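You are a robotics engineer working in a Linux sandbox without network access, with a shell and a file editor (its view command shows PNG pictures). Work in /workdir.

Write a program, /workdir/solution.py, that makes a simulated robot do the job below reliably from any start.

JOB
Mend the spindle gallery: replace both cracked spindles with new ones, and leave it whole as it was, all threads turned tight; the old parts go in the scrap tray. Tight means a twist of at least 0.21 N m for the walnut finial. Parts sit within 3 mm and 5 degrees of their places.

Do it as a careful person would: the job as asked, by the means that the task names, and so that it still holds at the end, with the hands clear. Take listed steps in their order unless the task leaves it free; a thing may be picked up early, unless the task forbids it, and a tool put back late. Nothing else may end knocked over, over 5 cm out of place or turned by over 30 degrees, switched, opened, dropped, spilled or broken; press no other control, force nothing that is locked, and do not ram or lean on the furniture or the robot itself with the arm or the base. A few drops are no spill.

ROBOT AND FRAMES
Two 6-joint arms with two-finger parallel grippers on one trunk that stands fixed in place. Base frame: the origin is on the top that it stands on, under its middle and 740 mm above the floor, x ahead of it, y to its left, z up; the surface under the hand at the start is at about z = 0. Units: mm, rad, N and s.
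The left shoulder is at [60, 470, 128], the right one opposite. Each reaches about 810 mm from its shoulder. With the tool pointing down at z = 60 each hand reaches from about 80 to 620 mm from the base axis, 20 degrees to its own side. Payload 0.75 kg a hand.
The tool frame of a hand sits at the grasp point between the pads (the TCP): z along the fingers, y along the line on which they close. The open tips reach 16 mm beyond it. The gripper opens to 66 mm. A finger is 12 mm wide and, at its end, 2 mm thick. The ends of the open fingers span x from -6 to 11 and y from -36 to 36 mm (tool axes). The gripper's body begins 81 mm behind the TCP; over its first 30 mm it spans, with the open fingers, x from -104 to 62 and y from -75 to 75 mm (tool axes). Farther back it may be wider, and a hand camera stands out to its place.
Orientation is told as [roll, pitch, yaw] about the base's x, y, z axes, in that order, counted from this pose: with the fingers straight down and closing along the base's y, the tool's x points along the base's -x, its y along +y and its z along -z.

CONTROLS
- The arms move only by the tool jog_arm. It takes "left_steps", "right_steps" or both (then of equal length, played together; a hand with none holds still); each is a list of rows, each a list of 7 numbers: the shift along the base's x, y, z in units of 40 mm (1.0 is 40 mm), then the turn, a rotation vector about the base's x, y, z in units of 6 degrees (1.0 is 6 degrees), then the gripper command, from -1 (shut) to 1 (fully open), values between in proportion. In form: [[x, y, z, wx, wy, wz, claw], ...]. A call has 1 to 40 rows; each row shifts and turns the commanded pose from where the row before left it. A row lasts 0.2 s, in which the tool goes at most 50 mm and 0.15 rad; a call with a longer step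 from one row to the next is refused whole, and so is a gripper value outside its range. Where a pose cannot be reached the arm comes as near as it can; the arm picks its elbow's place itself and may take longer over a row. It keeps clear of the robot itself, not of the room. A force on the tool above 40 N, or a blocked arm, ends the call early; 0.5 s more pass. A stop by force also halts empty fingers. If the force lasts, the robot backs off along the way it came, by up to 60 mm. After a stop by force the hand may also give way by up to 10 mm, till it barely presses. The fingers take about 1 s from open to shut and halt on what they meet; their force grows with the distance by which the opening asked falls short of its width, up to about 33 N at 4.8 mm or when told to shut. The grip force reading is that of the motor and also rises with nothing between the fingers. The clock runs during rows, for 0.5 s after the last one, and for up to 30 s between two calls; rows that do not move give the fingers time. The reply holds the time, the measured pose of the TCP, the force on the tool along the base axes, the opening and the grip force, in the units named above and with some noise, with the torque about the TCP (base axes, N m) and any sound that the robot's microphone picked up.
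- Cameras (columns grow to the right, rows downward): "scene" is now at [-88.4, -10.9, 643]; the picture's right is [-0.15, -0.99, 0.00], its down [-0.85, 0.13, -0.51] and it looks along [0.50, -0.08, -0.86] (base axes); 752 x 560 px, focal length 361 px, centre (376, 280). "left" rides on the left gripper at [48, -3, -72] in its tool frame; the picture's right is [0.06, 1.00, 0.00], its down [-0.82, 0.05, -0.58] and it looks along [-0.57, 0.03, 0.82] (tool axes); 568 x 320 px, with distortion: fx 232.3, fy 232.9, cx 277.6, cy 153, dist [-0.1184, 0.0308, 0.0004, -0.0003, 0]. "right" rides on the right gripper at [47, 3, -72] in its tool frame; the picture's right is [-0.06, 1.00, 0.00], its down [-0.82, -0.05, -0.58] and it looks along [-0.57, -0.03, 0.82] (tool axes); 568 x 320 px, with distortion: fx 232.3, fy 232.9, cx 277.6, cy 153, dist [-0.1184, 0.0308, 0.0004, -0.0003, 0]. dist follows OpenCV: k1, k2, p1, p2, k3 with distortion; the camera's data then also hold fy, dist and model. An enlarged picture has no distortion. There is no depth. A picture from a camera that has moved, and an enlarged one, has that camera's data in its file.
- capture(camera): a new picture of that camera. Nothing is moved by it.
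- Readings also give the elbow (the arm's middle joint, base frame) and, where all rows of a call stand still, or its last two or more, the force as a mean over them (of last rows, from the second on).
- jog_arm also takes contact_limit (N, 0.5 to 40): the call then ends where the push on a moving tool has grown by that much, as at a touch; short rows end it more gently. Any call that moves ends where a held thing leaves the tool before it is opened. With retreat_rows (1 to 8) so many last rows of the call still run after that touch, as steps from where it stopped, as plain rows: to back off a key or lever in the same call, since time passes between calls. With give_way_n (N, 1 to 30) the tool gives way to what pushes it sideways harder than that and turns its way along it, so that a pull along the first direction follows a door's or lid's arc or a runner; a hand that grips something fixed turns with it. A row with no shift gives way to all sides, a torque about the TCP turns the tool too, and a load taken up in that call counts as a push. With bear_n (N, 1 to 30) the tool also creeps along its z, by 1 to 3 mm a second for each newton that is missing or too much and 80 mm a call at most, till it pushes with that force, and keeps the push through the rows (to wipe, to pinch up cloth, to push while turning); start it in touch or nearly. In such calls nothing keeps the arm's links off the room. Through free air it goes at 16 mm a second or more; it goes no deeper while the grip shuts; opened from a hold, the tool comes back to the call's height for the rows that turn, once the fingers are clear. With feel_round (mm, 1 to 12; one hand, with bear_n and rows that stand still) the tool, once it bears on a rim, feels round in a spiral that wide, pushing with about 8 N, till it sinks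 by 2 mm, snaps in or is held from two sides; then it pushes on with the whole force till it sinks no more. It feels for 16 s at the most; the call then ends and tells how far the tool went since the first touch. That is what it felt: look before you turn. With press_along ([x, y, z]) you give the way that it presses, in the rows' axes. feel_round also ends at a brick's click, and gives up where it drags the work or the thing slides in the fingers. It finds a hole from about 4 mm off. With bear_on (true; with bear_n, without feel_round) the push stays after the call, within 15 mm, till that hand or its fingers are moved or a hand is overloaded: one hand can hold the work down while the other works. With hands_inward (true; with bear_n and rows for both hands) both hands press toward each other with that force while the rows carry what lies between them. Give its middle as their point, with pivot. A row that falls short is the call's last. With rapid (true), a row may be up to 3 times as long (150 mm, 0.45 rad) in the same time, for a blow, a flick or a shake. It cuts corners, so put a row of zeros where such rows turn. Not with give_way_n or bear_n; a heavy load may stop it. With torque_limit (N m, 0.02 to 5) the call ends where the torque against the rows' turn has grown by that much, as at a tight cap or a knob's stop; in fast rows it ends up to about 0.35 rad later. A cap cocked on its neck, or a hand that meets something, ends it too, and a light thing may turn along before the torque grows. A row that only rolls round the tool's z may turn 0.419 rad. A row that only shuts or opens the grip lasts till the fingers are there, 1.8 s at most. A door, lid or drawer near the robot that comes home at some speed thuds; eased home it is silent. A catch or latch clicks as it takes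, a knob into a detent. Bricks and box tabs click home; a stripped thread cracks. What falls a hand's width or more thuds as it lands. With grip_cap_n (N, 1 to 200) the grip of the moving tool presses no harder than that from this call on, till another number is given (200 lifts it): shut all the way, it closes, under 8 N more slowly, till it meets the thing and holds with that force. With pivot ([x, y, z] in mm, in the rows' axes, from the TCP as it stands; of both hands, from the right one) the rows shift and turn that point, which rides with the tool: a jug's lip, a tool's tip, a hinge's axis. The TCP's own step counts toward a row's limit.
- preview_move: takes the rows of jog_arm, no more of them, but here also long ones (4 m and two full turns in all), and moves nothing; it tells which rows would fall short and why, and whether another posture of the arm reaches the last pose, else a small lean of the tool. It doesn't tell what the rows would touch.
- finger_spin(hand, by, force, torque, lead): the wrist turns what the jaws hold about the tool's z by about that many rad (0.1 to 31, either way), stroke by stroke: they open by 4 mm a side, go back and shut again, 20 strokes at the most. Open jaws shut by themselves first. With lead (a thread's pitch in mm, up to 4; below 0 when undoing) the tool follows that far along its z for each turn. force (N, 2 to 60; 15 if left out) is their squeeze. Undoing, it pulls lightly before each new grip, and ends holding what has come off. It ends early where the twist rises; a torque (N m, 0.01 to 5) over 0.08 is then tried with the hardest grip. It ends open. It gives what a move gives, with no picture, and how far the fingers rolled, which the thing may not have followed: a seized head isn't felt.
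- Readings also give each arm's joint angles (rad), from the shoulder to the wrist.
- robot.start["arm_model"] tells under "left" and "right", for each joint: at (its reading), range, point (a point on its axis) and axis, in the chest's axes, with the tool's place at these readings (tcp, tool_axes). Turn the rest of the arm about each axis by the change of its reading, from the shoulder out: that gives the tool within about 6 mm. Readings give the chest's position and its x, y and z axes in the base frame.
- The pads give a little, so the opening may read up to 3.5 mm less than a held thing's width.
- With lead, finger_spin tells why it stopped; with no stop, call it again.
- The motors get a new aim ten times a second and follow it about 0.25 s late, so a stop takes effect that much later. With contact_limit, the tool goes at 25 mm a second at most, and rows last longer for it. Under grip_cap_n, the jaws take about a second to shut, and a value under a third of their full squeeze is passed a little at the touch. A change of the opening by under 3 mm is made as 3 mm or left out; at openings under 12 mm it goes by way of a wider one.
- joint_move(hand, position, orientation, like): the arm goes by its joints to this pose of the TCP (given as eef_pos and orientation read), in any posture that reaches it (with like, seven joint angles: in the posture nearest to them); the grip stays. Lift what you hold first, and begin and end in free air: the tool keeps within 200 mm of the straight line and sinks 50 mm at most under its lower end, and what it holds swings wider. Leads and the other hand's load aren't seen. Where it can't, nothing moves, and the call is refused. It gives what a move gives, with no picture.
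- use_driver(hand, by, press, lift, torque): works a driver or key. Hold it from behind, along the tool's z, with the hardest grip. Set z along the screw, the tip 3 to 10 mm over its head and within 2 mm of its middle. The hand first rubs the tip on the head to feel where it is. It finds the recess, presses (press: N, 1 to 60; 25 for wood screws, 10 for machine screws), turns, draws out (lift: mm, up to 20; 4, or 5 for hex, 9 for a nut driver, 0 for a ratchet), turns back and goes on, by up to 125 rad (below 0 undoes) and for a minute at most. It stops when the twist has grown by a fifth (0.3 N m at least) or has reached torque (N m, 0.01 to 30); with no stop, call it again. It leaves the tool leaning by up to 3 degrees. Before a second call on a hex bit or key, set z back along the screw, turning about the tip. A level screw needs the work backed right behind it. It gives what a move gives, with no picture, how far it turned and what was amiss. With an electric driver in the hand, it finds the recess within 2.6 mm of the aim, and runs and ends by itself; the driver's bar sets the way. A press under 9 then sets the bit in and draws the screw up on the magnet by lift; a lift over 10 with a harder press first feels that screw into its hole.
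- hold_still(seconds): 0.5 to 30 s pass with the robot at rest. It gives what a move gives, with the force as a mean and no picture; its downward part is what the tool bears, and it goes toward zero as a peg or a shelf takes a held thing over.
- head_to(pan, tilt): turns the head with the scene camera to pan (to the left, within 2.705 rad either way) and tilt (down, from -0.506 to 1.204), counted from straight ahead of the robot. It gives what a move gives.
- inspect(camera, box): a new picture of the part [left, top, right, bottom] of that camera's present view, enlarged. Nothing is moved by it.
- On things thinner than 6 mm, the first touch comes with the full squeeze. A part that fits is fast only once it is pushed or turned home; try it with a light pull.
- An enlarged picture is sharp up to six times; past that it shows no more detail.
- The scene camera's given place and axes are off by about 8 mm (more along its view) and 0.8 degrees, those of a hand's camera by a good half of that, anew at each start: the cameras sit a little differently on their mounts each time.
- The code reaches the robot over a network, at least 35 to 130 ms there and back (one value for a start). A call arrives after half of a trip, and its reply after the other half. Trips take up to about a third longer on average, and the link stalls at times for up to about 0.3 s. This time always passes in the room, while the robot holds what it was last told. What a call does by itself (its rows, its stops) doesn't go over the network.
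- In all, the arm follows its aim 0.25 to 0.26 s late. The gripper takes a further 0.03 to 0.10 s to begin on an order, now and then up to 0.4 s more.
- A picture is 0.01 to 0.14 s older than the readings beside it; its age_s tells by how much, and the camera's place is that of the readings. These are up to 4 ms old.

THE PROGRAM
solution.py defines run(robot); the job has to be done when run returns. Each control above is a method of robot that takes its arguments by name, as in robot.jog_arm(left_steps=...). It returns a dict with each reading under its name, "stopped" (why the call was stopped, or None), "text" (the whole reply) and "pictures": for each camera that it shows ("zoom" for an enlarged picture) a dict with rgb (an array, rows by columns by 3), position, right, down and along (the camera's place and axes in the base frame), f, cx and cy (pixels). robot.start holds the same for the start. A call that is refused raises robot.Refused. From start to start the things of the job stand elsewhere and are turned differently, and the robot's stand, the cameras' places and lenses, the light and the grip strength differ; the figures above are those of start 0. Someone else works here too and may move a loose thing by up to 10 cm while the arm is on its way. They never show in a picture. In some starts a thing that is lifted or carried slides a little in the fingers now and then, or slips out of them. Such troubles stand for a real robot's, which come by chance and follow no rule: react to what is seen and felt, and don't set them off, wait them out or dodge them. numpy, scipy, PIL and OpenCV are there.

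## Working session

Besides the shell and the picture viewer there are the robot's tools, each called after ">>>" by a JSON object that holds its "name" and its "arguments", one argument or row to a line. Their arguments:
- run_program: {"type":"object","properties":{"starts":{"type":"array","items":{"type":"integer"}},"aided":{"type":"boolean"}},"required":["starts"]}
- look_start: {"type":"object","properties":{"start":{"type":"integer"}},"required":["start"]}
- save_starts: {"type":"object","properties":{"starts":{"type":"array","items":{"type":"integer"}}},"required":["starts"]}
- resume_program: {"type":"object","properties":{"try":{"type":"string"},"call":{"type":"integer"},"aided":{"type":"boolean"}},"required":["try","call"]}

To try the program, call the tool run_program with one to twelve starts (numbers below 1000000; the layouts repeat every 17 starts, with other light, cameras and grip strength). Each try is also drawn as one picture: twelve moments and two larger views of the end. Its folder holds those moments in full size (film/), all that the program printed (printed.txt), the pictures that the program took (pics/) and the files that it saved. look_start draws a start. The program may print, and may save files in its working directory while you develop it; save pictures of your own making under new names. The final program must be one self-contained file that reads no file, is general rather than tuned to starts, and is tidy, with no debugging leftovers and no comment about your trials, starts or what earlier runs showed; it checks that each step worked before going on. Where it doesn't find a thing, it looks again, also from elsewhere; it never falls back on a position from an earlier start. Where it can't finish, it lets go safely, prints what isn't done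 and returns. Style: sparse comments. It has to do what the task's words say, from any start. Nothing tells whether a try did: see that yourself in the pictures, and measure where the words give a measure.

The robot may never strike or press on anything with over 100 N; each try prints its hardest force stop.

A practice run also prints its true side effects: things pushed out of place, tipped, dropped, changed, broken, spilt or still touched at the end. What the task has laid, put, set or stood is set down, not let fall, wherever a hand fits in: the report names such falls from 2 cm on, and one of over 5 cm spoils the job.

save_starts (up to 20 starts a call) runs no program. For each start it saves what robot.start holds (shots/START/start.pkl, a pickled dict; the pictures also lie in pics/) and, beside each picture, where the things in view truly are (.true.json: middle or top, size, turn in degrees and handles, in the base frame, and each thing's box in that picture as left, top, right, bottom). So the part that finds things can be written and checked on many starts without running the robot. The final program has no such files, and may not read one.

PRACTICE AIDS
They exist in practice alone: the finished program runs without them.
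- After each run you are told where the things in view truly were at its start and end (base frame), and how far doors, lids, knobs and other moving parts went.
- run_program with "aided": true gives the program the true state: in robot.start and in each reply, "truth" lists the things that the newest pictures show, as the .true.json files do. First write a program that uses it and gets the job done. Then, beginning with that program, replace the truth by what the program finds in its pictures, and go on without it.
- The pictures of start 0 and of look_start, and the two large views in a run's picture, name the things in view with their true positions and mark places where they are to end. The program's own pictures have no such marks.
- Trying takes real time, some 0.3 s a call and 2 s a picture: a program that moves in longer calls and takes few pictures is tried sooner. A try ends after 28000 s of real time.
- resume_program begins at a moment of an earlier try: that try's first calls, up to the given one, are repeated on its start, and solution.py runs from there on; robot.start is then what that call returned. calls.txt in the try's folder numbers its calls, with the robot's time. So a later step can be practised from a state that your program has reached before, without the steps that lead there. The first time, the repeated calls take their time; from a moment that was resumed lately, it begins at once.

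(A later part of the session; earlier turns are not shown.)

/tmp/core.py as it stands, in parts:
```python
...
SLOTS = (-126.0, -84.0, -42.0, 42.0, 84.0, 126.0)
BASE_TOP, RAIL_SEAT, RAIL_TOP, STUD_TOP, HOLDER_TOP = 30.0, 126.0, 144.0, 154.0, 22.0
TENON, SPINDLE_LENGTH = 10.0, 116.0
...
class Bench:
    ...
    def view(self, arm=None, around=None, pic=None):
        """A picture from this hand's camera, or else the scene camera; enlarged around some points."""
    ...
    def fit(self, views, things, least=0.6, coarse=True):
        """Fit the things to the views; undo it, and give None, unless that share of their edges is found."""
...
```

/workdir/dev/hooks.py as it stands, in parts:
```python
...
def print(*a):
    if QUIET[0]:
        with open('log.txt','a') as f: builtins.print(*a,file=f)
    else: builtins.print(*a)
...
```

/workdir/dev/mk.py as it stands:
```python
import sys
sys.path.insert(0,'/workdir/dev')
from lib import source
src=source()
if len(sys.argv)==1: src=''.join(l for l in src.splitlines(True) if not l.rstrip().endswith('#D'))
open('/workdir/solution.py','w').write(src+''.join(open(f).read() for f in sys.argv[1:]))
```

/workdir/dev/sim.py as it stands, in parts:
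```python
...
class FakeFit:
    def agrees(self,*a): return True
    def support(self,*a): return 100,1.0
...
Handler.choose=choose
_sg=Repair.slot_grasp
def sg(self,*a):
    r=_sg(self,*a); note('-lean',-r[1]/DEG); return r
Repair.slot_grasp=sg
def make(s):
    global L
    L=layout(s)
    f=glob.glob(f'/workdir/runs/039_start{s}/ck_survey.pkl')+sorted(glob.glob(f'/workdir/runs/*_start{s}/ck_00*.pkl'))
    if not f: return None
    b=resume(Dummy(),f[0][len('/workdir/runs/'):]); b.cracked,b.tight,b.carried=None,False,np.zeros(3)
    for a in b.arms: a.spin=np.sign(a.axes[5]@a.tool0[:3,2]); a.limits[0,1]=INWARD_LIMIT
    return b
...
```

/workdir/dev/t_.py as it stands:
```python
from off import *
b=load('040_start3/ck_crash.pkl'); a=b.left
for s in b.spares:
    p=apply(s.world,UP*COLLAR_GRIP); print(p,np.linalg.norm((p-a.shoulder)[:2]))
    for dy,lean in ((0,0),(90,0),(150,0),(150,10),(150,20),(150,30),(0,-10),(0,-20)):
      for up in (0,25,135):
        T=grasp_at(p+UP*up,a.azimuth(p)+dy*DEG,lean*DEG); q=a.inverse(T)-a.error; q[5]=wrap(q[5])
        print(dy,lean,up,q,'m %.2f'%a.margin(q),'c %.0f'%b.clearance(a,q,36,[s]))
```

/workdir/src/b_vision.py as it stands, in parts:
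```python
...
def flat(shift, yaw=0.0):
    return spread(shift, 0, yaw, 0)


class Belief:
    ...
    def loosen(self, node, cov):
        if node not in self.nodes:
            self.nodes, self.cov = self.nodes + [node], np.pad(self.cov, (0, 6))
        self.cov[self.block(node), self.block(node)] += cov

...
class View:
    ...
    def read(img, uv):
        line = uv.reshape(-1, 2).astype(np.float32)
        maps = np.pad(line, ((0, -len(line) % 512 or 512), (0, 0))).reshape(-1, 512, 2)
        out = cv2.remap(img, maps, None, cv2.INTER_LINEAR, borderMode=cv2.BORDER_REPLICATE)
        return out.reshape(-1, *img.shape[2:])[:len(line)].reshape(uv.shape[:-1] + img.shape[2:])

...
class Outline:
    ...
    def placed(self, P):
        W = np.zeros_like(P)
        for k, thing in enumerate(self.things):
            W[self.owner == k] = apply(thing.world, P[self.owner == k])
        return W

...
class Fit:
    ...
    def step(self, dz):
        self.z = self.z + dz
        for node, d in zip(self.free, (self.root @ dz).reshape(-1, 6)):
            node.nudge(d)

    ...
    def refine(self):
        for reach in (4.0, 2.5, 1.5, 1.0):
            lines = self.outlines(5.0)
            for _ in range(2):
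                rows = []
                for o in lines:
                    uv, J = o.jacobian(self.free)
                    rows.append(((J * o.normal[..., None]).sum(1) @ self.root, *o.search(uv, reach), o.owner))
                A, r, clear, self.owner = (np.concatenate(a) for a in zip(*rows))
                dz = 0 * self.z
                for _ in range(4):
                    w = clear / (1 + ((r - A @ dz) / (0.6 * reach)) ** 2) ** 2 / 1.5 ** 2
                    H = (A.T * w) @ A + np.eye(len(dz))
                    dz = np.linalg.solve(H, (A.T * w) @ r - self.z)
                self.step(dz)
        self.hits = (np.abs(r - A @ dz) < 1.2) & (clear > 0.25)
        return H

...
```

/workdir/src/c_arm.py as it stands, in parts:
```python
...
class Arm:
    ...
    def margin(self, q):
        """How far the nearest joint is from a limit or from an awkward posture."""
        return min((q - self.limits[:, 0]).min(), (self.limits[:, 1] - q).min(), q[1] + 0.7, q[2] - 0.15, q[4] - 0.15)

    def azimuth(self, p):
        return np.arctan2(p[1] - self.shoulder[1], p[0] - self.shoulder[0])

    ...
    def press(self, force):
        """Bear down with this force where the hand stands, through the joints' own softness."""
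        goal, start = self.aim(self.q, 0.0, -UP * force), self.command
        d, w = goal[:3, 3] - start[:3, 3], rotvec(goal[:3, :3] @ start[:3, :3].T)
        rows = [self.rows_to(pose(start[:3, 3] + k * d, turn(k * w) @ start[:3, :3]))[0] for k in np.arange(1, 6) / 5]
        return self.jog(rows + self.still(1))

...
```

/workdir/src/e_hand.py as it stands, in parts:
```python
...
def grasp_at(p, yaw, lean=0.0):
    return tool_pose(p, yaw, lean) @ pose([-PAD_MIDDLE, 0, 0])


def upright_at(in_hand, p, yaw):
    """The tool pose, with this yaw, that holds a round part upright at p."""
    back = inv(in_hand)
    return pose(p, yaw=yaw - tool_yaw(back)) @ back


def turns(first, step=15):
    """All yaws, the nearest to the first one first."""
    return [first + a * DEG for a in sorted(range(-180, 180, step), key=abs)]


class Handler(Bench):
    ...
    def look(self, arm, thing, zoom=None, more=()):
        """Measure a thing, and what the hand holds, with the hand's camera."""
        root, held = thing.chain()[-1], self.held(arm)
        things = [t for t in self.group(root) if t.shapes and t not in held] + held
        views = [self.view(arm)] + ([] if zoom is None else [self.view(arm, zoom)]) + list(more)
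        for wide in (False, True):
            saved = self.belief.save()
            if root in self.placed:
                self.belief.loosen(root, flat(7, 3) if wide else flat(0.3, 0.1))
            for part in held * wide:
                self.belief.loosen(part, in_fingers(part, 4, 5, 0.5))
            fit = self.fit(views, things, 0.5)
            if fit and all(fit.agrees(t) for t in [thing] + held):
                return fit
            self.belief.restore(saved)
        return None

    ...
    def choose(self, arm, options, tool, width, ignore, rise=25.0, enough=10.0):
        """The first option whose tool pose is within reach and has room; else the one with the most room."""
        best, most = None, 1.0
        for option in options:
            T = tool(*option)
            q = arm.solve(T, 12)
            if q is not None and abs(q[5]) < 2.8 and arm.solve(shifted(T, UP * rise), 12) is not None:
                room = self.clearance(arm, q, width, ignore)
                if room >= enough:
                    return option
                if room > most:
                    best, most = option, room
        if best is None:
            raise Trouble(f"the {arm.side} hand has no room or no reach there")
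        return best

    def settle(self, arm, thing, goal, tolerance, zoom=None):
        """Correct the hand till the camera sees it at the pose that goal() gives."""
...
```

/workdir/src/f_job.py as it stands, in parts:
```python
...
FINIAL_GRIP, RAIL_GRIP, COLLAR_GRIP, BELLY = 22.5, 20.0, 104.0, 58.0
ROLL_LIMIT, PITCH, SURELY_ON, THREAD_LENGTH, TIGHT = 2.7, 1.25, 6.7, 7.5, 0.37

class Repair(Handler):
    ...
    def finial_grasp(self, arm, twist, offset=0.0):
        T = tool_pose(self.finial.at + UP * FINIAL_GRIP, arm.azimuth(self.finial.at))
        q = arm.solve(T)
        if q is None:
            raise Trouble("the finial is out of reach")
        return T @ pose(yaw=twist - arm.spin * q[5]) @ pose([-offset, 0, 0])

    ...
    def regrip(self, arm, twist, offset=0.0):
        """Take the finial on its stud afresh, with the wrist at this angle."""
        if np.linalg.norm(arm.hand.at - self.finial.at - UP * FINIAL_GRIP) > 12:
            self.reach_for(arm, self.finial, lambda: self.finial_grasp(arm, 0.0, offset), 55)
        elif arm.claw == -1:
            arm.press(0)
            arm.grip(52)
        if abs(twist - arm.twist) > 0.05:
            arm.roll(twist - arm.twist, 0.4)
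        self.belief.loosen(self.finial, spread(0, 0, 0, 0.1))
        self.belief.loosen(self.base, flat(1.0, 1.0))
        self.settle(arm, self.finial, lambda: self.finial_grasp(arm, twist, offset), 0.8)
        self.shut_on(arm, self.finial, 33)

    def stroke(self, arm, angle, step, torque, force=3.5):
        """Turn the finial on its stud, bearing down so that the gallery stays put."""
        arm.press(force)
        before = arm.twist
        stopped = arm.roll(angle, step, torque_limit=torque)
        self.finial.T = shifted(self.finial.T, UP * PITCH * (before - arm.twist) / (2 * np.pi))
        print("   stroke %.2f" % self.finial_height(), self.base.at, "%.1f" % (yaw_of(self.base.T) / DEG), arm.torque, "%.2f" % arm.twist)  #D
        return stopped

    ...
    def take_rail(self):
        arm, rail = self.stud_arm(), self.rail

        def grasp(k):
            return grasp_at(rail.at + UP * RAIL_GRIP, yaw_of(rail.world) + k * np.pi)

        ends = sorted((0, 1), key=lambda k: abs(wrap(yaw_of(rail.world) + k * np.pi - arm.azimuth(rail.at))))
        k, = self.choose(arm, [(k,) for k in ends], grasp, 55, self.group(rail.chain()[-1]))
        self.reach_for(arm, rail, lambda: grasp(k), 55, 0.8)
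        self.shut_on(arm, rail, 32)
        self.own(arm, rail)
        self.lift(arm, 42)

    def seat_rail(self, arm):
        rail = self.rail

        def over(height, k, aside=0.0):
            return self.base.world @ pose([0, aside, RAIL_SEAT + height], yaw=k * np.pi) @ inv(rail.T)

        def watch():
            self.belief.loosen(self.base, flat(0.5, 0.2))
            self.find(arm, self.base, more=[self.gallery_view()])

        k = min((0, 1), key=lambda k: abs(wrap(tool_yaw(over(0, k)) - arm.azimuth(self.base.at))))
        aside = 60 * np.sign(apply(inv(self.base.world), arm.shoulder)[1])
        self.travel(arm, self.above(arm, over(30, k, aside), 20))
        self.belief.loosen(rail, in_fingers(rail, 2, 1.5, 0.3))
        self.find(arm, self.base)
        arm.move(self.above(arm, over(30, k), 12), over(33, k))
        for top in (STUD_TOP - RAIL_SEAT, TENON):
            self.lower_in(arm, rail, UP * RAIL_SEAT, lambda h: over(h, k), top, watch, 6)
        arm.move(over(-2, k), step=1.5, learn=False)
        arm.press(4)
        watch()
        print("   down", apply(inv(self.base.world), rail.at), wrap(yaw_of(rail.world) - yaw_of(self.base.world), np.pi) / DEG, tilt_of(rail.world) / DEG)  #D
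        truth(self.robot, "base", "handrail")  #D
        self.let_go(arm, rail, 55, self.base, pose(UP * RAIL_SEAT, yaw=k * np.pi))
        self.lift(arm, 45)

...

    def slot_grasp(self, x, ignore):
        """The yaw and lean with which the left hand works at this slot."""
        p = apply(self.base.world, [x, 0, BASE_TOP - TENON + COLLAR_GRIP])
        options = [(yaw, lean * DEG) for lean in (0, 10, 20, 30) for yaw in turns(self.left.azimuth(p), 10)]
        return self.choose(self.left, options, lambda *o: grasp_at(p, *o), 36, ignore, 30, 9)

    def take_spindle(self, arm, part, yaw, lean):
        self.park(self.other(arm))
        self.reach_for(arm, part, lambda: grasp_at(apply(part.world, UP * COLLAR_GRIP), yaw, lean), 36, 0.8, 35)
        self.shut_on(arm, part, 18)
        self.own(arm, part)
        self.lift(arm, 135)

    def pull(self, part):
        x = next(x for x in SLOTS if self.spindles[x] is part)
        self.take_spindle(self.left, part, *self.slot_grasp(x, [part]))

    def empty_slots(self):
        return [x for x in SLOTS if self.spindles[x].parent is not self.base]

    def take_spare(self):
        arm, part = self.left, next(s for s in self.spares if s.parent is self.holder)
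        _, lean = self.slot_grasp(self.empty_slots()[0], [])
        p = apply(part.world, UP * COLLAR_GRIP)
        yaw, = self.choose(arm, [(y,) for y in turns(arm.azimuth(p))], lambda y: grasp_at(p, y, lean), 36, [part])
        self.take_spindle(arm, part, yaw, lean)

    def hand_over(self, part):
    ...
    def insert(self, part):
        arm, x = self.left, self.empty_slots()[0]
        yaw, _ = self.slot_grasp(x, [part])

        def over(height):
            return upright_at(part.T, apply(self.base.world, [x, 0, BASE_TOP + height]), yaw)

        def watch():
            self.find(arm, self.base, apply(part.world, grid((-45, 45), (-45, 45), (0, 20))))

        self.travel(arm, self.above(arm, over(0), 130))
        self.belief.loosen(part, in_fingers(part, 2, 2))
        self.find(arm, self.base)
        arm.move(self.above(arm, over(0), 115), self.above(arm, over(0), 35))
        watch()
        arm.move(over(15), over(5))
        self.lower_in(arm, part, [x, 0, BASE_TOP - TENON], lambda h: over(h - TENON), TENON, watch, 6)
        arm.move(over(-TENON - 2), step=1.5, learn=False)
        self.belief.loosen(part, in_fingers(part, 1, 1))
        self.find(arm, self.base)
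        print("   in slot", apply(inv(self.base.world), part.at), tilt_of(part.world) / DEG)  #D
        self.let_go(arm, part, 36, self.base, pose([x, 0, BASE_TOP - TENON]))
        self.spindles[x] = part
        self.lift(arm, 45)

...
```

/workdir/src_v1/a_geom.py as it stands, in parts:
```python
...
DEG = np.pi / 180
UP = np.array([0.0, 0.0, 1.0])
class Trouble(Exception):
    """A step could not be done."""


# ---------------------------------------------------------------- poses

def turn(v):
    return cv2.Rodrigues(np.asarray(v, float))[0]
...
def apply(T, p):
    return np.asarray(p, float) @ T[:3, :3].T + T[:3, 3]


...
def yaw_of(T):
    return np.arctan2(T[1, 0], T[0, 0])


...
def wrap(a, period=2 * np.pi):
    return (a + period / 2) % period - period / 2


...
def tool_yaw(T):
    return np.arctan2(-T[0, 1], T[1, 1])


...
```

```bash
cd /workdir && rm -f dev/t_.py && python3 - <<'E'
p='src/c_arm.py'; s=open(p).read()
s=s.replace("q[1] + 0.7,","q[1] + 0.95,")
open(p,'w').write(s)

p='src/b_vision.py'; s=open(p).read()
s=s.replace('''        self.hits = (np.abs(r - A @ dz) < 1.2) & (clear > 0.25)
''','''        per_mm = np.concatenate([o.view.f[0] / np.linalg.norm(o.placed(o.P) - o.view.camera.at, axis=1) for o in lines])
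        self.hits = (np.abs(r - A @ dz) < np.maximum(1.2, 0.55 * per_mm)) & (clear > 0.2)
''')
open(p,'w').write(s)

p='src/e_hand.py'; s=open(p).read()
s=s.replace('''            if fit and all(fit.agrees(t) for t in [thing] + held):''','''            fit and print("   agree", *["%s %d/%.2f" % (t.name[:4], *fit.support(t)) for t in [thing] + held])  #D
            if fit and all(fit.agrees(t) for t in [thing] + held):''')
s=s.replace('''        if best is None:
            raise Trouble(f"the {arm.side} hand has no room or no reach there")
        return best
''','''        if best is None:
            raise OutOfReach(f"the {arm.side} hand has no room or no reach there")
        return best
''')
open(p,'w').write(s)

p='src/a_geom.py'; s=open(p).read()
s=s.replace('''    """A step could not be done."""
''','''    """A step could not be done."""


class OutOfReach(Trouble):
    """A hand has no pose from which to do a step."""
''')
open(p,'w').write(s)

p='src/f_job.py'; s=open(p).read()
s=s.replace('''    def slot_grasp(self, x, ignore):
        """The yaw and lean with which the left hand works at this slot."""
        p = apply(self.base.world, [x, 0, BASE_TOP - TENON + COLLAR_GRIP])
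        options = [(yaw, lean * DEG) for lean in (0, 10, 20, 30) for yaw in turns(self.left.azimuth(p), 10)]
        return self.choose(self.left, options, lambda *o: grasp_at(p, *o), 36, ignore, 30, 9)
''','''    def collar_grasp(self, foot, ignore, leans=LEANS):
        """The yaw and lean with which the left hand holds a spindle that stands there."""
        p = foot + UP * COLLAR_GRIP
        options = [(yaw, lean) for lean in leans for yaw in turns(self.left.azimuth(p), 10)]
        return self.choose(self.left, options, lambda *o: grasp_at(p, *o), 36, ignore, 30, 9)

    def slot(self, x):
        return apply(self.base.world, [x, 0, BASE_TOP - TENON])
''')
s=s.replace('''        x = next(x for x in SLOTS if self.spindles[x] is part)
        self.take_spindle(self.left, part, *self.slot_grasp(x, [part]))
''','''        self.take_spindle(self.left, part, *self.collar_grasp(part.at, [part]))
''')
s=s.replace('''        arm, part = self.left, next(s for s in self.spares if s.parent is self.holder)
        _, lean = self.slot_grasp(self.empty_slots()[0], [])
        p = apply(part.world, UP * COLLAR_GRIP)
        yaw, = self.choose(arm, [(y,) for y in turns(arm.azimuth(p))], lambda y: grasp_at(p, y, lean), 36, [part])
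        self.take_spindle(arm, part, yaw, lean)
''','''        """Take a new spindle with a lean that also suits the slot it is meant for."""
        part, leans = next(s for s in self.spares if s.parent is self.holder), list(LEANS)
        while True:
            _, lean = self.collar_grasp(self.slot(self.empty_slots()[0]), [], leans)
            try:
                grasp = self.collar_grasp(part.at, [part], [lean])
                break
            except OutOfReach:
                leans.remove(lean)
        self.take_spindle(self.left, part, *grasp)
''')
s=s.replace('''        yaw, _ = self.slot_grasp(x, [part])

        def over(height):
            return upright_at(part.T, apply(self.base.world, [x, 0, BASE_TOP + height]), yaw)
''','''        yaw, = self.choose(arm, [(y,) for y in turns(arm.azimuth(self.slot(x)), 10)],
                           lambda y: upright_at(part.T, self.slot(x), y), 36, [part], 30, 9)

        def over(height):
            return upright_at(part.T, self.slot(x) + UP * (TENON + height), yaw)
''')
s=s.replace('''ROLL_LIMIT, PITCH,''','''LEANS = [a * DEG for a in (0, 10, 20, 30, -10)]
ROLL_LIMIT, PITCH,''')
# keep the rail the way round it was
s=s.replace('''        ends = sorted((0, 1), key=lambda k: abs(wrap(yaw_of(rail.world) + k * np.pi - arm.azimuth(rail.at))))
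''','''        ends = sorted((0, 1), key=lambda k: abs(wrap(yaw_of(self.base.T) + k * np.pi - arm.azimuth(self.base.at))))
''')
s=s.replace('''        k = min((0, 1), key=lambda k: abs(wrap(tool_yaw(over(0, k)) - arm.azimuth(self.base.at))))
''','''        k = int(abs(wrap(tool_yaw(over(0, 0)) - arm.azimuth(self.base.at))) > ROLL_LIMIT)
''')
s=s.replace('''        arm.press(force)
        before = arm.twist
''','''        arm.press(force)
        before = arm.twist
''')
s=s.replace('''        self.belief.loosen(self.base, flat(1.0, 1.0))
        self.settle(arm, self.finial, lambda: self.finial_grasp(arm, twist, offset), 0.8)
''','''        self.belief.loosen(self.base, flat(1.0, 1.0))
        before = self.base.at
        self.settle(arm, self.finial, lambda: self.finial_grasp(arm, twist, offset), 0.8)
        self.carried += self.base.at - before
''')
open(p,'w').write(s)
p='dev/sim.py'; s=open(p).read()
s=s.replace("_sg=Repair.slot_grasp","_sg=Repair.collar_grasp").replace("Repair.slot_grasp=sg","Repair.collar_grasp=sg")
s=s.replace("ck_00*.pkl","ck_00?_*.pkl").replace("    for a in b.arms: a.spin","    if b.bare.dtype!=np.uint8: b.bare=(255*b.bare).astype(np.uint8)\n    for a in b.arms: a.spin")
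open(p,'w').write(s)
E
cd dev && timeout 570 python3 sim.py | cut -c1-250; cd .. && python3 dev/mk.py dev/hooks.py dev/all.py
```

```text
0 ok 8s right {'margin': (0.082, 'set_finial_aside'), 'reach': (4.073, 'unscrew'), 'route': (0.296, 'take_rail'), 'tries': (-3.0, 'put_aside'), 'room': (7.236, 'scrap'), '-lean': (-10.0, 'pull')} []
1 ok 9s right {'margin': (0.08, 'set_finial_aside'), 'reach': (4.611, 'insert'), 'route': (1.003, 'set_finial_aside'), 'tries': (-3.0, 'set_finial_aside'), 'room': (7.211, 'scrap'), '-lean': (-20.0, 'pull')} []
2 ok 10s left {'margin': (0.07, 'seat_rail'), 'reach': (5.064, 'pull'), 'route': (0.12, 'take_spare'), 'tries': (-6.0, 'put_aside'), 'room': (7.145, 'scrap'), '-lean': (-0.0, 'pull')} []
3 ok 9s left {'margin': (0.152, 'seat_rail'), 'reach': (5.89, 'pull'), 'route': (2.0, 'set_finial_aside'), 'tries': (-4.0, 'put_aside'), 'room': (7.151, 'scrap'), '-lean': (-0.0, 'pull')} []
5 ok 11s left {'margin': (0.031, 'put_aside'), 'reach': (4.256, 'pull'), 'route': (0.36, 'set_finial_aside'), 'tries': (-24.0, 'set_finial_aside'), 'room': (7.145, 'scrap'), '-lean': (-0.0, 'pull')} ['slow set_finial_aside left [160. 260.  61.] 24 0'
6 ok 9s right {'margin': (0.069, 'seat_rail'), 'reach': (4.961, 'insert'), 'route': (1.028, 'seat_rail'), 'tries': (-4.0, 'put_aside'), 'room': (7.155, 'scrap'), '-lean': (-10.0, 'pull')} []
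7 ok 10s left {'room': (5.751, 'bring_within_reach'), 'margin': (0.103, 'take_rail'), 'reach': (6.963, 'insert'), 'route': (0.227, 'put_aside'), 'tries': (-6.0, 'take_rail'), '-lean': (-0.0, 'pull')} []
8 ok 9s left {'margin': (0.072, 'take_rail'), 'reach': (4.332, 'unscrew'), 'route': (0.966, 'take_rail'), 'tries': (-6.0, 'take_rail'), 'room': (7.171, 'scrap'), '-lean': (-0.0, 'pull')} []
9 ok 9s right {'margin': (0.092, 'take_finial'), 'reach': (5.887, 'insert'), 'route': (1.442, 'set_finial_aside'), 'tries': (-4.0, 'put_aside'), 'room': (7.193, 'scrap'), '-lean': (-20.0, 'pull')} []
10 ok 10s right {'margin': (0.049, 'take_spare'), 'reach': (4.286, 'pull'), 'route': (0.365, 'insert'), 'tries': (-18.0, 'scrap'), 'room': (7.141, 'scrap'), '-lean': (-10.0, 'pull')} ['slow scrap right [ 192. -299.   99.] 18 3']
11 ok 9s right {'margin': (0.045, 'start_thread'), 'reach': (5.504, 'insert'), 'route': (2.0, 'set_finial_aside'), 'tries': (-3.0, 'put_aside'), 'room': (7.13, 'scrap'), '-lean': (-20.0, 'pull')} []
12 ok 9s left {'margin': (0.08, 'scrap'), 'reach': (4.758, 'pull'), 'route': (0.894, 'start_thread'), 'tries': (-6.0, 'take_rail'), 'room': (7.163, 'scrap'), '-lean': (-0.0, 'pull')} []
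13 ok 12s left {'margin': (0.06, 'insert'), 'reach': (34.686, 'insert'), 'route': (0.896, 'take_rail'), 'tries': (-19.0, 'take_rail'), 'room': (7.22, 'scrap'), '-lean': (-0.0, 'pull')} ['slow put_aside left [198. 240.  60.] 18 2', 'slow take_rail lef
14 ok 8s left {'room': (7.169, 'scrap'), 'margin': (0.049, 'bring_within_reach'), 'reach': (6.439, 'insert'), 'route': (0.034, 'set_finial_aside'), 'tries': (-4.0, 'put_aside'), '-lean': (-10.0, 'pull')} []
15 ok 9s left {'room': (7.197, 'scrap'), 'margin': (0.089, 'put_aside'), 'reach': (8.616, 'insert'), 'route': (0.109, 'take_rail'), 'tries': (-7.0, 'set_finial_aside'), '-lean': (-20.0, 'pull')} []
16 ok 8s left {'margin': (0.054, 'unscrew'), 'reach': (4.782, 'insert'), 'route': (0.433, 'start_thread'), 'tries': (-4.0, 'put_aside'), 'room': (7.222, 'scrap'), '-lean': (-10.0, 'pull')} []
```

>>> {"name": "run_program", "arguments": {
  "starts": [2,3,4,5,6,7,8,9,10,11,14,15],
  "aided": true
}}

```text
start 2: the program ran to its end; ended at 923 s after 430 calls; force stops 1, the hardest at 42 N; side effects: none; picture: runs/041_start2/film.png
truly, at the start (base frame, mm): oak rail base middle [260.0, 6.0, 77.0], turned -104.0 degrees; oak spindle middle [291.0, 128.0, 78.0], turned -104.0 degrees; oak spindle middle [188.0, 293.0, 70.0], turned -64.0 degrees; oak spindle middle [270.0, 47.0, 78.0], turned -104.0 degrees; oak spindle middle [209.0, 248.0, 70.0], turned -64.0 degrees; oak spindle middle [240.0, -76.0, 78.0], turned -104.0 degrees; oak spindle middle [230.0, -117.0, 78.0], turned -104.0 degrees; oak handrail middle [260.0, 6.0, 135.0], turned -104.0 degrees; walnut finial middle [260.0, 6.0, 161.0], turned -104.0 degrees; cracked spindle middle [280.0, 87.0, 78.0], turned -104.0 degrees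; cracked spindle middle [250.0, -35.0, 78.0], turned -104.0 degrees; scrap tray top [202.0, -301.0, 4.0], turned -97.0 degrees; leaflet middle [538.0, -33.0, 133.0], turned -81.0 degrees; spindle holder middle [261.0, 300.0, 11.0], turned -64.0 degrees; scrap tray middle [202.0, -301.0, 15.0], turned -97.0 degrees
truly, at the end (base frame, mm): oak rail base middle [258.0, 26.0, 77.0], turned -109.0 degrees; oak spindle middle [298.0, 145.0, 78.0], turned -109.0 degrees; oak spindle middle [285.0, 105.0, 78.0], turned -85.0 degrees; oak spindle middle [271.0, 65.0, 78.0], turned -109.0 degrees; oak spindle middle [245.0, -14.0, 78.0], turned -85.0 degrees; oak spindle middle [231.0, -54.0, 78.0], turned -108.0 degrees; oak spindle middle [218.0, -94.0, 78.0], turned -109.0 degrees; oak handrail middle [258.0, 25.0, 135.0], turned -109.0 degrees; walnut finial middle [258.0, 26.0, 161.0], turned -178.0 degrees; cracked spindle middle [199.0, -330.0, 13.0], turned 84.0 degrees; cracked spindle middle [207.0, -282.0, 13.0], turned 83.0 degrees; scrap tray top [203.0, -307.0, 4.0], turned -97.0 degrees; walnut brace middle [333.0, 575.0, 18.0], turned -90.0 degrees; walnut brace middle [295.0, 575.0, 18.0], turned -90.0 degrees; spindle holder middle [261.0, 300.0, 11.0], turned -64.0 degrees; walnut brace middle [371.0, 575.0, 18.0], turned -90.0 degrees

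start 3: the program ran to its end; ended at 319 s after 145 calls; force stops 0; side effects: cracked spindle is still touched; picture: runs/041_start3/film.png
truly, at the start (base frame, mm): oak rail base middle [284.0, 63.0, 77.0], turned -62.0 degrees; oak spindle middle [226.0, 174.0, 78.0], turned -62.0 degrees; oak spindle middle [134.0, 346.0, 70.0], turned -82.0 degrees; oak spindle middle [265.0, 100.0, 78.0], turned -62.0 degrees; oak spindle middle [140.0, 296.0, 70.0], turned -82.0 degrees; oak spindle middle [323.0, -12.0, 78.0], turned -62.0 degrees; oak spindle middle [343.0, -49.0, 78.0], turned -62.0 degrees; oak handrail middle [284.0, 63.0, 135.0], turned -62.0 degrees; walnut finial middle [284.0, 63.0, 161.0], turned -62.0 degrees; cracked spindle middle [245.0, 137.0, 78.0], turned -62.0 degrees; cracked spindle middle [304.0, 26.0, 78.0], turned -62.0 degrees; scrap tray top [228.0, -263.0, 4.0], turned -112.0 degrees; spindle holder middle [206.0, 330.0, 11.0], turned -82.0 degrees; scrap tray middle [228.0, -263.0, 15.0], turned -112.0 degrees; leaflet middle [525.0, -5.0, 133.0], turned -88.0 degrees
truly, at the end (base frame, mm): oak rail base middle [274.0, 72.0, 77.0], turned -62.0 degrees; oak spindle middle [215.0, 183.0, 78.0], turned -62.0 degrees; oak spindle middle [134.0, 346.0, 70.0], turned -82.0 degrees; oak spindle middle [255.0, 109.0, 78.0], turned -62.0 degrees; oak spindle middle [140.0, 296.0, 70.0], turned -82.0 degrees; oak spindle middle [314.0, -2.0, 78.0], turned -62.0 degrees; oak spindle middle [334.0, -39.0, 78.0], turned -62.0 degrees; oak handrail middle [441.0, 390.0, 9.0], turned 140.0 degrees; walnut finial middle [390.0, 312.0, 17.0], turned 116.0 degrees; cracked spindle middle [247.0, -32.0, 245.0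], turned -91.0 degrees; cracked spindle middle [294.0, 35.0, 78.0], turned -62.0 degrees; scrap tray top [228.0, -263.0, 4.0], turned -112.0 degrees; leaflet middle [525.0, -5.0, 133.0], turned -88.0 degrees; scrap tray middle [228.0, -263.0, 15.0], turned -112.0 degrees; spindle holder middle [206.0, 330.0, 11.0], turned -82.0 degrees
FAILED 145 Trouble('the spindle is not where it was') ['work', 'hand_over', 'settle', 'find']

start 4: the program ran to its end; ended at 328 s after 140 calls; force stops 0; side effects: cracked spindle is still touched; picture: runs/041_start4/film.png
truly, at the start (base frame, mm): oak rail base middle [196.0, 45.0, 77.0], turned -78.0 degrees; oak spindle middle [170.0, 168.0, 78.0], turned -78.0 degrees; oak spindle middle [141.0, 349.0, 70.0], turned -82.0 degrees; oak spindle middle [187.0, 86.0, 78.0], turned -78.0 degrees; oak spindle middle [147.0, 299.0, 70.0], turned -82.0 degrees; oak spindle middle [214.0, -37.0, 78.0], turned -78.0 degrees; oak spindle middle [223.0, -78.0, 78.0], turned -78.0 degrees; oak handrail middle [196.0, 45.0, 135.0], turned -78.0 degrees; walnut finial middle [196.0, 45.0, 161.0], turned -78.0 degrees; cracked spindle middle [178.0, 127.0, 78.0], turned -78.0 degrees; cracked spindle middle [205.0, 4.0, 78.0], turned -78.0 degrees; scrap tray top [157.0, -280.0, 4.0], turned -128.0 degrees; spindle holder middle [212.0, 333.0, 11.0], turned -82.0 degrees; scrap tray middle [157.0, -280.0, 15.0], turned -128.0 degrees; leaflet middle [451.0, 20.0, 133.0], turned -86.0 degrees; walnut brace middle [283.0, 575.0, 18.0], turned -90.0 degrees
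truly, at the end (base frame, mm): oak rail base middle [193.0, 55.0, 77.0], turned -78.0 degrees; oak spindle middle [168.0, 178.0, 78.0], turned -78.0 degrees; oak spindle middle [141.0, 349.0, 70.0], turned -82.0 degrees; oak spindle middle [185.0, 96.0, 78.0], turned -78.0 degrees; oak spindle middle [147.0, 299.0, 70.0], turned -82.0 degrees; oak spindle middle [210.0, -27.0, 78.0], turned -78.0 degrees; oak spindle middle [219.0, -68.0, 78.0], turned -78.0 degrees; oak handrail middle [429.0, 388.0, 9.0], turned 139.0 degrees; walnut finial middle [367.0, 337.0, 17.0], turned 78.0 degrees; cracked spindle middle [246.0, -37.0, 241.0], turned -105.0 degrees; cracked spindle middle [202.0, 14.0, 78.0], turned -78.0 degrees; scrap tray top [157.0, -280.0, 4.0], turned -128.0 degrees; leaflet middle [451.0, 20.0, 133.0], turned -86.0 degrees; scrap tray middle [157.0, -280.0, 15.0], turned -128.0 degrees; spindle holder middle [212.0, 333.0, 11.0], turned -82.0 degrees
FAILED 140 Trouble('the spindle is not where it was') ['work', 'hand_over', 'find']

start 5: the program ran to its end; ended at 792 s after 410 calls; force stops 0; side effects: gallery spindle is still touched; picture: runs/041_start5/film.png
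truly, at the start (base frame, mm): oak rail base middle [353.0, 62.0, 77.0], turned -54.0 degrees; oak spindle middle [278.0, 163.0, 78.0], turned -54.0 degrees; oak spindle middle [276.0, 348.0, 70.0], turned -94.0 degrees; oak spindle middle [328.0, 96.0, 78.0], turned -54.0 degrees; oak spindle middle [273.0, 298.0, 70.0], turned -94.0 degrees; oak spindle middle [403.0, -5.0, 78.0], turned -54.0 degrees; oak spindle middle [428.0, -39.0, 78.0], turned -54.0 degrees; oak handrail middle [353.0, 62.0, 135.0], turned -54.0 degrees; walnut finial middle [353.0, 62.0, 161.0], turned -54.0 degrees; cracked spindle middle [303.0, 130.0, 78.0], turned -54.0 degrees; cracked spindle middle [378.0, 28.0, 78.0], turned -54.0 degrees; scrap tray top [218.0, -299.0, 4.0], turned -106.0 degrees; spindle holder middle [343.0, 318.0, 11.0], turned -94.0 degrees; scrap tray middle [218.0, -299.0, 15.0], turned -106.0 degrees; leaflet middle [614.0, 58.0, 133.0], turned -89.0 degrees
truly, at the end (base frame, mm): oak rail base middle [350.0, 66.0, 77.0], turned -53.0 degrees; oak spindle middle [275.0, 167.0, 78.0], turned -53.0 degrees; oak spindle middle [372.0, 38.0, 92.0], turned -112.0 degrees; oak spindle middle [325.0, 100.0, 78.0], turned -53.0 degrees; oak spindle middle [300.0, 133.0, 78.0], turned -110.0 degrees; oak spindle middle [401.0, -1.0, 78.0], turned -53.0 degrees; oak spindle middle [426.0, -35.0, 78.0], turned -53.0 degrees; oak handrail middle [182.0, 96.0, 9.0], turned 129.0 degrees; walnut finial middle [159.0, 258.0, 17.0], turned 86.0 degrees; cracked spindle middle [213.0, -321.0, 13.0], turned 74.0 degrees; cracked spindle middle [223.0, -282.0, 13.0], turned 74.0 degrees; scrap tray top [216.0, -308.0, 4.0], turned -106.0 degrees; leaflet middle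 [614.0, 58.0, 133.0], turned -89.0 degrees; spindle holder middle [343.0, 318.0, 11.0], turned -94.0 degrees; scrap tray middle [216.0, -308.0, 15.0], turned -106.0 degrees
FAILED 410 Trouble('the spindle does not go in') ['work', 'insert', 'lower_in']

start 6: the program ran to its end; ended at 1000 s after 465 calls; force stops 0; side effects: none; picture: runs/041_start6/film.png
truly, at the start (base frame, mm): oak rail base middle [241.0, -19.0, 77.0], turned -57.0 degrees; oak spindle middle [172.0, 87.0, 78.0], turned -57.0 degrees; oak spindle middle [164.0, 265.0, 70.0], turned -67.0 degrees; oak spindle middle [218.0, 16.0, 78.0], turned -57.0 degrees; oak spindle middle [184.0, 219.0, 70.0], turned -67.0 degrees; oak spindle middle [287.0, -89.0, 78.0], turned -57.0 degrees; oak spindle middle [311.0, -124.0, 78.0], turned -57.0 degrees; oak handrail middle [241.0, -19.0, 135.0], turned -57.0 degrees; walnut finial middle [241.0, -19.0, 161.0], turned -57.0 degrees; cracked spindle middle [195.0, 51.0, 78.0], turned -57.0 degrees; cracked spindle middle [264.0, -54.0, 78.0], turned -57.0 degrees; scrap tray top [215.0, -306.0, 4.0], turned -79.0 degrees; spindle holder middle [237.0, 270.0, 11.0], turned -67.0 degrees; leaflet middle [575.0, 121.0, 133.0], turned -102.0 degrees; scrap tray middle [215.0, -306.0, 15.0], turned -79.0 degrees
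truly, at the end (base frame, mm): oak rail base middle [234.0, -28.0, 77.0], turned -57.0 degrees; oak spindle middle [165.0, 78.0, 78.0], turned -57.0 degrees; oak spindle middle [257.0, -62.0, 78.0], turned -73.0 degrees; oak spindle middle [211.0, 8.0, 78.0], turned -57.0 degrees; oak spindle middle [188.0, 42.0, 78.0], turned -66.0 degrees; oak spindle middle [280.0, -98.0, 78.0], turned -57.0 degrees; oak spindle middle [303.0, -133.0, 78.0], turned -57.0 degrees; oak handrail middle [234.0, -28.0, 135.0], turned -57.0 degrees; walnut finial middle [234.0, -28.0, 161.0], turned -119.0 degrees; cracked spindle middle [212.0, -285.0, 13.0], turned 102.0 degrees; cracked spindle middle [221.0, -333.0, 13.0], turned -78.0 degrees; scrap tray top [219.0, -315.0, 4.0], turned -78.0 degrees; walnut brace middle [333.0, 575.0, 18.0], turned -90.0 degrees; walnut brace middle [295.0, 575.0, 18.0], turned -90.0 degrees; walnut brace middle [371.0, 575.0, 18.0], turned -90.0 degrees; walnut brace middle [257.0, 575.0, 18.0], turned -90.0 degrees

start 7: the program ran to its end; ended at 1049 s after 503 calls; force stops 0; side effects: none; picture: runs/041_start7/film.png
truly, at the start (base frame, mm): oak rail base middle [375.0, 41.0, 77.0], turned -120.0 degrees; oak spindle middle [437.0, 150.0, 78.0], turned -120.0 degrees; oak spindle middle [197.0, 309.0, 70.0], turned -54.0 degrees; oak spindle middle [396.0, 77.0, 78.0], turned -120.0 degrees; oak spindle middle [227.0, 269.0, 70.0], turned -54.0 degrees; oak spindle middle [333.0, -32.0, 78.0], turned -120.0 degrees; oak spindle middle [313.0, -69.0, 78.0], turned -120.0 degrees; oak handrail middle [375.0, 41.0, 135.0], turned -120.0 degrees; walnut finial middle [375.0, 41.0, 161.0], turned -120.0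 degrees; cracked spindle middle [416.0, 114.0, 78.0], turned -120.0 degrees; cracked spindle middle [354.0, 4.0, 78.0], turned -120.0 degrees; scrap tray top [291.0, -245.0, 4.0], turned 53.0 degrees; spindle holder middle [268.0, 330.0, 11.0], turned -54.0 degrees; scrap tray middle [291.0, -245.0, 15.0], turned 53.0 degrees; leaflet middle [617.0, 8.0, 133.0], turned -87.0 degrees
truly, at the end (base frame, mm): oak rail base middle [369.0, 51.0, 77.0], turned -115.0 degrees; oak spindle middle [423.0, 165.0, 78.0], turned -116.0 degrees; oak spindle middle [405.0, 127.0, 78.0], turned -78.0 degrees; oak spindle middle [387.0, 89.0, 78.0], turned -115.0 degrees; oak spindle middle [351.0, 13.0, 78.0], turned -96.0 degrees; oak spindle middle [333.0, -25.0, 78.0], turned -115.0 degrees; oak spindle middle [315.0, -63.0, 78.0], turned -115.0 degrees; oak handrail middle [369.0, 51.0, 135.0], turned -115.0 degrees; walnut finial middle [369.0, 51.0, 161.0], turned -177.0 degrees; cracked spindle middle [283.0, -259.0, 13.0], turned -128.0 degrees; cracked spindle middle [306.0, -229.0, 13.0], turned -128.0 degrees; scrap tray top [290.0, -247.0, 4.0], turned 52.0 degrees; spindle holder middle [267.0, 330.0, 11.0], turned -54.0 degrees; walnut brace middle [333.0, 575.0, 18.0], turned -90.0 degrees; walnut brace middle [295.0, 575.0, 18.0], turned -90.0 degrees; walnut brace middle [371.0, 575.0, 18.0], turned -90.0 degrees

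start 8: the program ran to its end; ended at 956 s after 445 calls; force stops 0; side effects: none; picture: runs/041_start8/film.png
truly, at the start (base frame, mm): oak rail base middle [305.0, 18.0, 77.0], turned -107.0 degrees; oak spindle middle [343.0, 138.0, 78.0], turned -107.0 degrees; oak spindle middle [337.0, 361.0, 70.0], turned -122.0 degrees; oak spindle middle [318.0, 58.0, 78.0], turned -107.0 degrees; oak spindle middle [311.0, 318.0, 70.0], turned -122.0 degrees; oak spindle middle [280.0, -62.0, 78.0], turned -107.0 degrees; oak spindle middle [268.0, -102.0, 78.0], turned -107.0 degrees; oak handrail middle [305.0, 18.0, 135.0], turned -107.0 degrees; walnut finial middle [305.0, 18.0, 161.0], turned -107.0 degrees; cracked spindle middle [330.0, 98.0, 78.0], turned -107.0 degrees; cracked spindle middle [293.0, -22.0, 78.0], turned -107.0 degrees; scrap tray top [317.0, -309.0, 4.0], turned -116.0 degrees; spindle holder middle [382.0, 303.0, 11.0], turned -122.0 degrees; scrap tray middle [317.0, -309.0, 15.0], turned -116.0 degrees; leaflet middle [626.0, -54.0, 133.0], turned -89.0 degrees
truly, at the end (base frame, mm): oak rail base middle [298.0, 29.0, 77.0], turned -107.0 degrees; oak spindle middle [335.0, 149.0, 78.0], turned -107.0 degrees; oak spindle middle [323.0, 109.0, 78.0], turned -166.0 degrees; oak spindle middle [310.0, 69.0, 78.0], turned -107.0 degrees; oak spindle middle [285.0, -11.0, 78.0], turned -166.0 degrees; oak spindle middle [273.0, -51.0, 78.0], turned -107.0 degrees; oak spindle middle [260.0, -91.0, 78.0], turned -107.0 degrees; oak handrail middle [298.0, 29.0, 135.0], turned -107.0 degrees; walnut finial middle [298.0, 29.0, 161.0], turned -179.0 degrees; cracked spindle middle [327.0, -294.0, 13.0],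 turned 64.0 degrees; cracked spindle middle [306.0, -334.0, 13.0], turned 64.0 degrees; scrap tray top [315.0, -317.0, 4.0], turned -116.0 degrees; scrap tray middle [315.0, -317.0, 15.0], turned -116.0 degrees; walnut brace middle [333.0, 575.0, 18.0], turned -90.0 degrees; walnut brace middle [295.0, 575.0, 18.0], turned -90.0 degrees; walnut brace middle [371.0, 575.0, 18.0], turned -90.0 degrees

start 9: the program ran to its end; ended at 971 s after 483 calls; force stops 0; side effects: none; picture: runs/041_start9/film.png
truly, at the start (base frame, mm): oak rail base middle [322.0, -38.0, 77.0], turned -50.0 degrees; oak spindle middle [241.0, 59.0, 78.0], turned -50.0 degrees; oak spindle middle [242.0, 259.0, 70.0], turned -107.0 degrees; oak spindle middle [295.0, -5.0, 78.0], turned -50.0 degrees; oak spindle middle [227.0, 212.0, 70.0], turned -107.0 degrees; oak spindle middle [376.0, -102.0, 78.0], turned -50.0 degrees; oak spindle middle [402.0, -135.0, 78.0], turned -50.0 degrees; oak handrail middle [322.0, -38.0, 135.0], turned -50.0 degrees; walnut finial middle [322.0, -38.0, 161.0], turned -50.0 degrees; cracked spindle middle [268.0, 27.0, 78.0], turned -50.0 degrees; cracked spindle middle [349.0, -70.0, 78.0], turned -50.0 degrees; scrap tray top [218.0, -316.0, 4.0], turned -123.0 degrees; spindle holder middle [300.0, 215.0, 11.0], turned -107.0 degrees; scrap tray middle [218.0, -316.0, 15.0], turned -123.0 degrees; leaflet middle [612.0, -28.0, 133.0], turned -95.0 degrees
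truly, at the end (base frame, mm): oak rail base middle [311.0, -50.0, 77.0], turned -49.0 degrees; oak spindle middle [227.0, 45.0, 78.0], turned -49.0 degrees; oak spindle middle [255.0, 13.0, 78.0], turned -122.0 degrees; oak spindle middle [283.0, -18.0, 78.0], turned -49.0 degrees; oak spindle middle [338.0, -81.0, 78.0], turned -112.0 degrees; oak spindle middle [366.0, -112.0, 78.0], turned -48.0 degrees; oak spindle middle [394.0, -144.0, 78.0], turned -48.0 degrees; oak handrail middle [311.0, -50.0, 135.0], turned -49.0 degrees; walnut finial middle [311.0, -50.0, 161.0], turned 87.0 degrees; cracked spindle middle [204.0, -335.0, 13.0], turned 57.0 degrees; cracked spindle middle [228.0, -302.0, 13.0], turned -123.0 degrees; scrap tray top [216.0, -320.0, 4.0], turned -123.0 degrees; walnut brace middle [333.0, 475.0, 18.0], turned -90.0 degrees; walnut brace middle [295.0, 475.0, 18.0], turned -90.0 degrees; walnut brace middle [371.0, 475.0, 18.0], turned -90.0 degrees; walnut brace middle [257.0, 475.0, 18.0], turned -90.0 degrees

start 10: the program ran to its end; ended at 979 s after 471 calls; force stops 0; side effects: none; picture: runs/041_start10/film.png
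truly, at the start (base frame, mm): oak rail base middle [278.0, -22.0, 77.0], turned -111.0 degrees; oak spindle middle [322.0, 96.0, 78.0], turned -111.0 degrees; oak spindle middle [130.0, 240.0, 70.0], turned -76.0 degrees; oak spindle middle [293.0, 18.0, 78.0], turned -111.0 degrees; oak spindle middle [142.0, 191.0, 70.0], turned -76.0 degrees; oak spindle middle [249.0, -100.0, 78.0], turned -111.0 degrees; oak spindle middle [234.0, -140.0, 78.0], turned -111.0 degrees; oak handrail middle [278.0, -22.0, 135.0], turned -111.0 degrees; walnut finial middle [278.0, -22.0, 161.0], turned -111.0 degrees; cracked spindle middle [308.0, 57.0, 78.0], turned -111.0 degrees; cracked spindle middle [264.0, -61.0, 78.0], turned -111.0 degrees; scrap tray top [194.0, -283.0, 4.0], turned -106.0 degrees; spindle holder middle [203.0, 233.0, 11.0], turned -76.0 degrees; leaflet middle [502.0, 106.0, 133.0], turned -93.0 degrees; scrap tray middle [194.0, -283.0, 15.0], turned -106.0 degrees
truly, at the end (base frame, mm): oak rail base middle [270.0, -37.0, 77.0], turned -111.0 degrees; oak spindle middle [315.0, 81.0, 78.0], turned -111.0 degrees; oak spindle middle [255.0, -76.0, 78.0], turned -107.0 degrees; oak spindle middle [285.0, 3.0, 78.0], turned -111.0 degrees; oak spindle middle [300.0, 42.0, 78.0], turned -80.0 degrees; oak spindle middle [240.0, -115.0, 78.0], turned -111.0 degrees; oak spindle middle [225.0, -154.0, 78.0], turned -111.0 degrees; oak handrail middle [270.0, -37.0, 135.0], turned -111.0 degrees; walnut finial middle [270.0, -37.0, 161.0], turned 119.0 degrees; cracked spindle middle [191.0, -304.0, 13.0], turned -105.0 degrees; cracked spindle middle [203.0, -267.0, 13.0], turned -105.0 degrees; scrap tray top [195.0, -286.0, 4.0], turned -106.0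 degrees; walnut brace middle [295.0, 575.0, 18.0], turned -90.0 degrees; walnut brace middle [333.0, 575.0, 18.0], turned -90.0 degrees; walnut brace middle [257.0, 575.0, 18.0], turned -90.0 degrees; walnut brace middle [371.0, 575.0, 18.0], turned -90.0 degrees

start 11: the program ran to its end; ended at 851 s after 397 calls; force stops 0; side effects: none; picture: runs/041_start11/film.png
truly, at the start (base frame, mm): oak rail base middle [193.0, -35.0, 77.0], turned -110.0 degrees; oak spindle middle [237.0, 83.0, 78.0], turned -110.0 degrees; oak spindle middle [215.0, 290.0, 70.0], turned -54.0 degrees; oak spindle middle [208.0, 4.0, 78.0], turned -110.0 degrees; oak spindle middle [244.0, 249.0, 70.0], turned -54.0 degrees; oak spindle middle [164.0, -114.0, 78.0], turned -110.0 degrees; oak spindle middle [149.0, -153.0, 78.0], turned -110.0 degrees; oak handrail middle [193.0, -35.0, 135.0], turned -110.0 degrees; walnut finial middle [193.0, -35.0, 161.0], turned -110.0 degrees; cracked spindle middle [222.0, 44.0, 78.0], turned -110.0 degrees; cracked spindle middle [178.0, -74.0, 78.0], turned -110.0 degrees; scrap tray top [283.0, -315.0, 4.0], turned -57.0 degrees; spindle holder middle [285.0, 310.0, 11.0], turned -54.0 degrees; leaflet middle [550.0, 91.0, 133.0], turned -99.0 degrees; scrap tray middle [283.0, -315.0, 15.0], turned -57.0 degrees
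truly, at the end (base frame, mm): oak rail base middle [185.0, -50.0, 77.0], turned -116.0 degrees; oak spindle middle [240.0, 63.0, 78.0], turned -116.0 degrees; oak spindle middle [222.0, 26.0, 78.0], turned -83.0 degrees; oak spindle middle [203.0, -12.0, 78.0], turned -116.0 degrees; oak spindle middle [167.0, -88.0, 78.0], turned -128.0 degrees; oak spindle middle [149.0, -126.0, 78.0], turned -116.0 degrees; oak spindle middle [131.0, -163.0, 78.0], turned -116.0 degrees; oak handrail middle [185.0, -50.0, 135.0], turned -116.0 degrees; walnut finial middle [185.0, -50.0, 161.0], turned -96.0 degrees; cracked spindle middle [301.0, -333.0, 13.0], turned 125.0 degrees; cracked spindle middle [277.0, -294.0, 13.0], turned -56.0 degrees; scrap tray top [286.0, -312.0, 4.0], turned -57.0 degrees; walnut brace middle [321.0, 575.0, 18.0], turned -90.0 degrees; spindle holder middle [285.0, 310.0, 11.0], turned -54.0 degrees; walnut brace middle [283.0, 575.0, 18.0], turned -90.0 degrees; scrap tray middle [286.0, -312.0, 15.0], turned -57.0 degrees

start 14: the program ran to its end; ended at 901 s after 427 calls; force stops 0; side effects: none; picture: runs/041_start14/film.png
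truly, at the start (base frame, mm): oak rail base middle [185.0, 26.0, 77.0], turned -61.0 degrees; oak spindle middle [124.0, 136.0, 78.0], turned -61.0 degrees; oak spindle middle [230.0, 367.0, 70.0], turned -119.0 degrees; oak spindle middle [165.0, 63.0, 78.0], turned -61.0 degrees; oak spindle middle [205.0, 324.0, 70.0], turned -119.0 degrees; oak spindle middle [226.0, -47.0, 78.0], turned -61.0 degrees; oak spindle middle [247.0, -84.0, 78.0], turned -61.0 degrees; oak handrail middle [185.0, 26.0, 135.0], turned -61.0 degrees; walnut finial middle [185.0, 26.0, 161.0], turned -61.0 degrees; cracked spindle middle [145.0, 100.0, 78.0], turned -61.0 degrees; cracked spindle middle [206.0, -10.0, 78.0], turned -61.0 degrees; scrap tray top [303.0, -334.0, 4.0], turned -98.0 degrees; spindle holder middle [278.0, 312.0, 11.0], turned -119.0 degrees; scrap tray middle [303.0, -334.0, 15.0], turned -98.0 degrees; leaflet middle [560.0, -13.0, 133.0], turned -79.0 degrees
truly, at the end (base frame, mm): oak rail base middle [200.0, 43.0, 77.0], turned -62.0 degrees; oak spindle middle [141.0, 154.0, 78.0], turned -62.0 degrees; oak spindle middle [161.0, 117.0, 78.0], turned -163.0 degrees; oak spindle middle [180.0, 80.0, 78.0], turned -62.0 degrees; oak spindle middle [220.0, 6.0, 78.0], turned -148.0 degrees; oak spindle middle [240.0, -31.0, 78.0], turned -62.0 degrees; oak spindle middle [259.0, -68.0, 78.0], turned -62.0 degrees; oak handrail middle [200.0, 43.0, 135.0], turned -62.0 degrees; walnut finial middle [200.0, 43.0, 161.0], turned -101.0 degrees; cracked spindle middle [309.0, -308.0, 13.0], turned 81.0 degrees; cracked spindle middle [300.0, -360.0, 13.0], turned -98.0 degrees; scrap tray top [304.0, -339.0, 4.0], turned -98.0 degrees; scrap tray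 middle [304.0, -339.0, 15.0], turned -98.0 degrees; walnut brace middle [295.0, 575.0, 18.0], turned -90.0 degrees; walnut brace middle [333.0, 575.0, 18.0], turned -90.0 degrees; spindle holder middle [278.0, 312.0, 11.0], turned -119.0 degrees

start 15: the program ran to its end; ended at 1044 s after 496 calls; force stops 0; side effects: none; picture: runs/041_start15/film.png
truly, at the start (base frame, mm): oak rail base middle [418.0, 9.0, 77.0], turned -71.0 degrees; oak spindle middle [377.0, 129.0, 78.0], turned -71.0 degrees; oak spindle middle [186.0, 267.0, 70.0], turned -62.0 degrees; oak spindle middle [404.0, 49.0, 78.0], turned -71.0 degrees; oak spindle middle [209.0, 222.0, 70.0], turned -62.0 degrees; oak spindle middle [445.0, -70.0, 78.0], turned -71.0 degrees; oak spindle middle [459.0, -110.0, 78.0], turned -71.0 degrees; oak handrail middle [418.0, 9.0, 135.0], turned -71.0 degrees; walnut finial middle [418.0, 9.0, 161.0], turned -71.0 degrees; cracked spindle middle [391.0, 89.0, 78.0], turned -71.0 degrees; cracked spindle middle [431.0, -30.0, 78.0], turned -71.0 degrees; scrap tray top [349.0, -312.0, 4.0], turned -76.0 degrees; spindle holder middle [259.0, 277.0, 11.0], turned -62.0 degrees; scrap tray middle [349.0, -312.0, 15.0], turned -76.0 degrees; leaflet middle [632.0, 58.0, 133.0], turned -89.0 degrees
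truly, at the end (base frame, mm): oak rail base middle [407.0, 19.0, 77.0], turned -72.0 degrees; oak spindle middle [369.0, 139.0, 78.0], turned -72.0 degrees; oak spindle middle [381.0, 99.0, 78.0], turned -54.0 degrees; oak spindle middle [394.0, 59.0, 78.0], turned -73.0 degrees; oak spindle middle [420.0, -21.0, 78.0], turned -59.0 degrees; oak spindle middle [432.0, -61.0, 78.0], turned -72.0 degrees; oak spindle middle [445.0, -101.0, 78.0], turned -72.0 degrees; oak handrail middle [407.0, 19.0, 135.0], turned -72.0 degrees; walnut finial middle [407.0, 19.0, 161.0], turned -101.0 degrees; cracked spindle middle [344.0, -283.0, 13.0], turned 104.0 degrees; cracked spindle middle [355.0, -321.0, 13.0], turned 104.0 degrees; scrap tray top [350.0, -309.0, 4.0], turned -75.0 degrees; scrap tray middle [350.0, -309.0, 15.0], turned -75.0 degrees; walnut brace middle [333.0, 575.0, 18.0], turned -90.0 degrees; walnut brace middle [295.0, 575.0, 18.0], turned -90.0 degrees; walnut brace middle [371.0, 575.0, 18.0], turned -90.0 degrees
```

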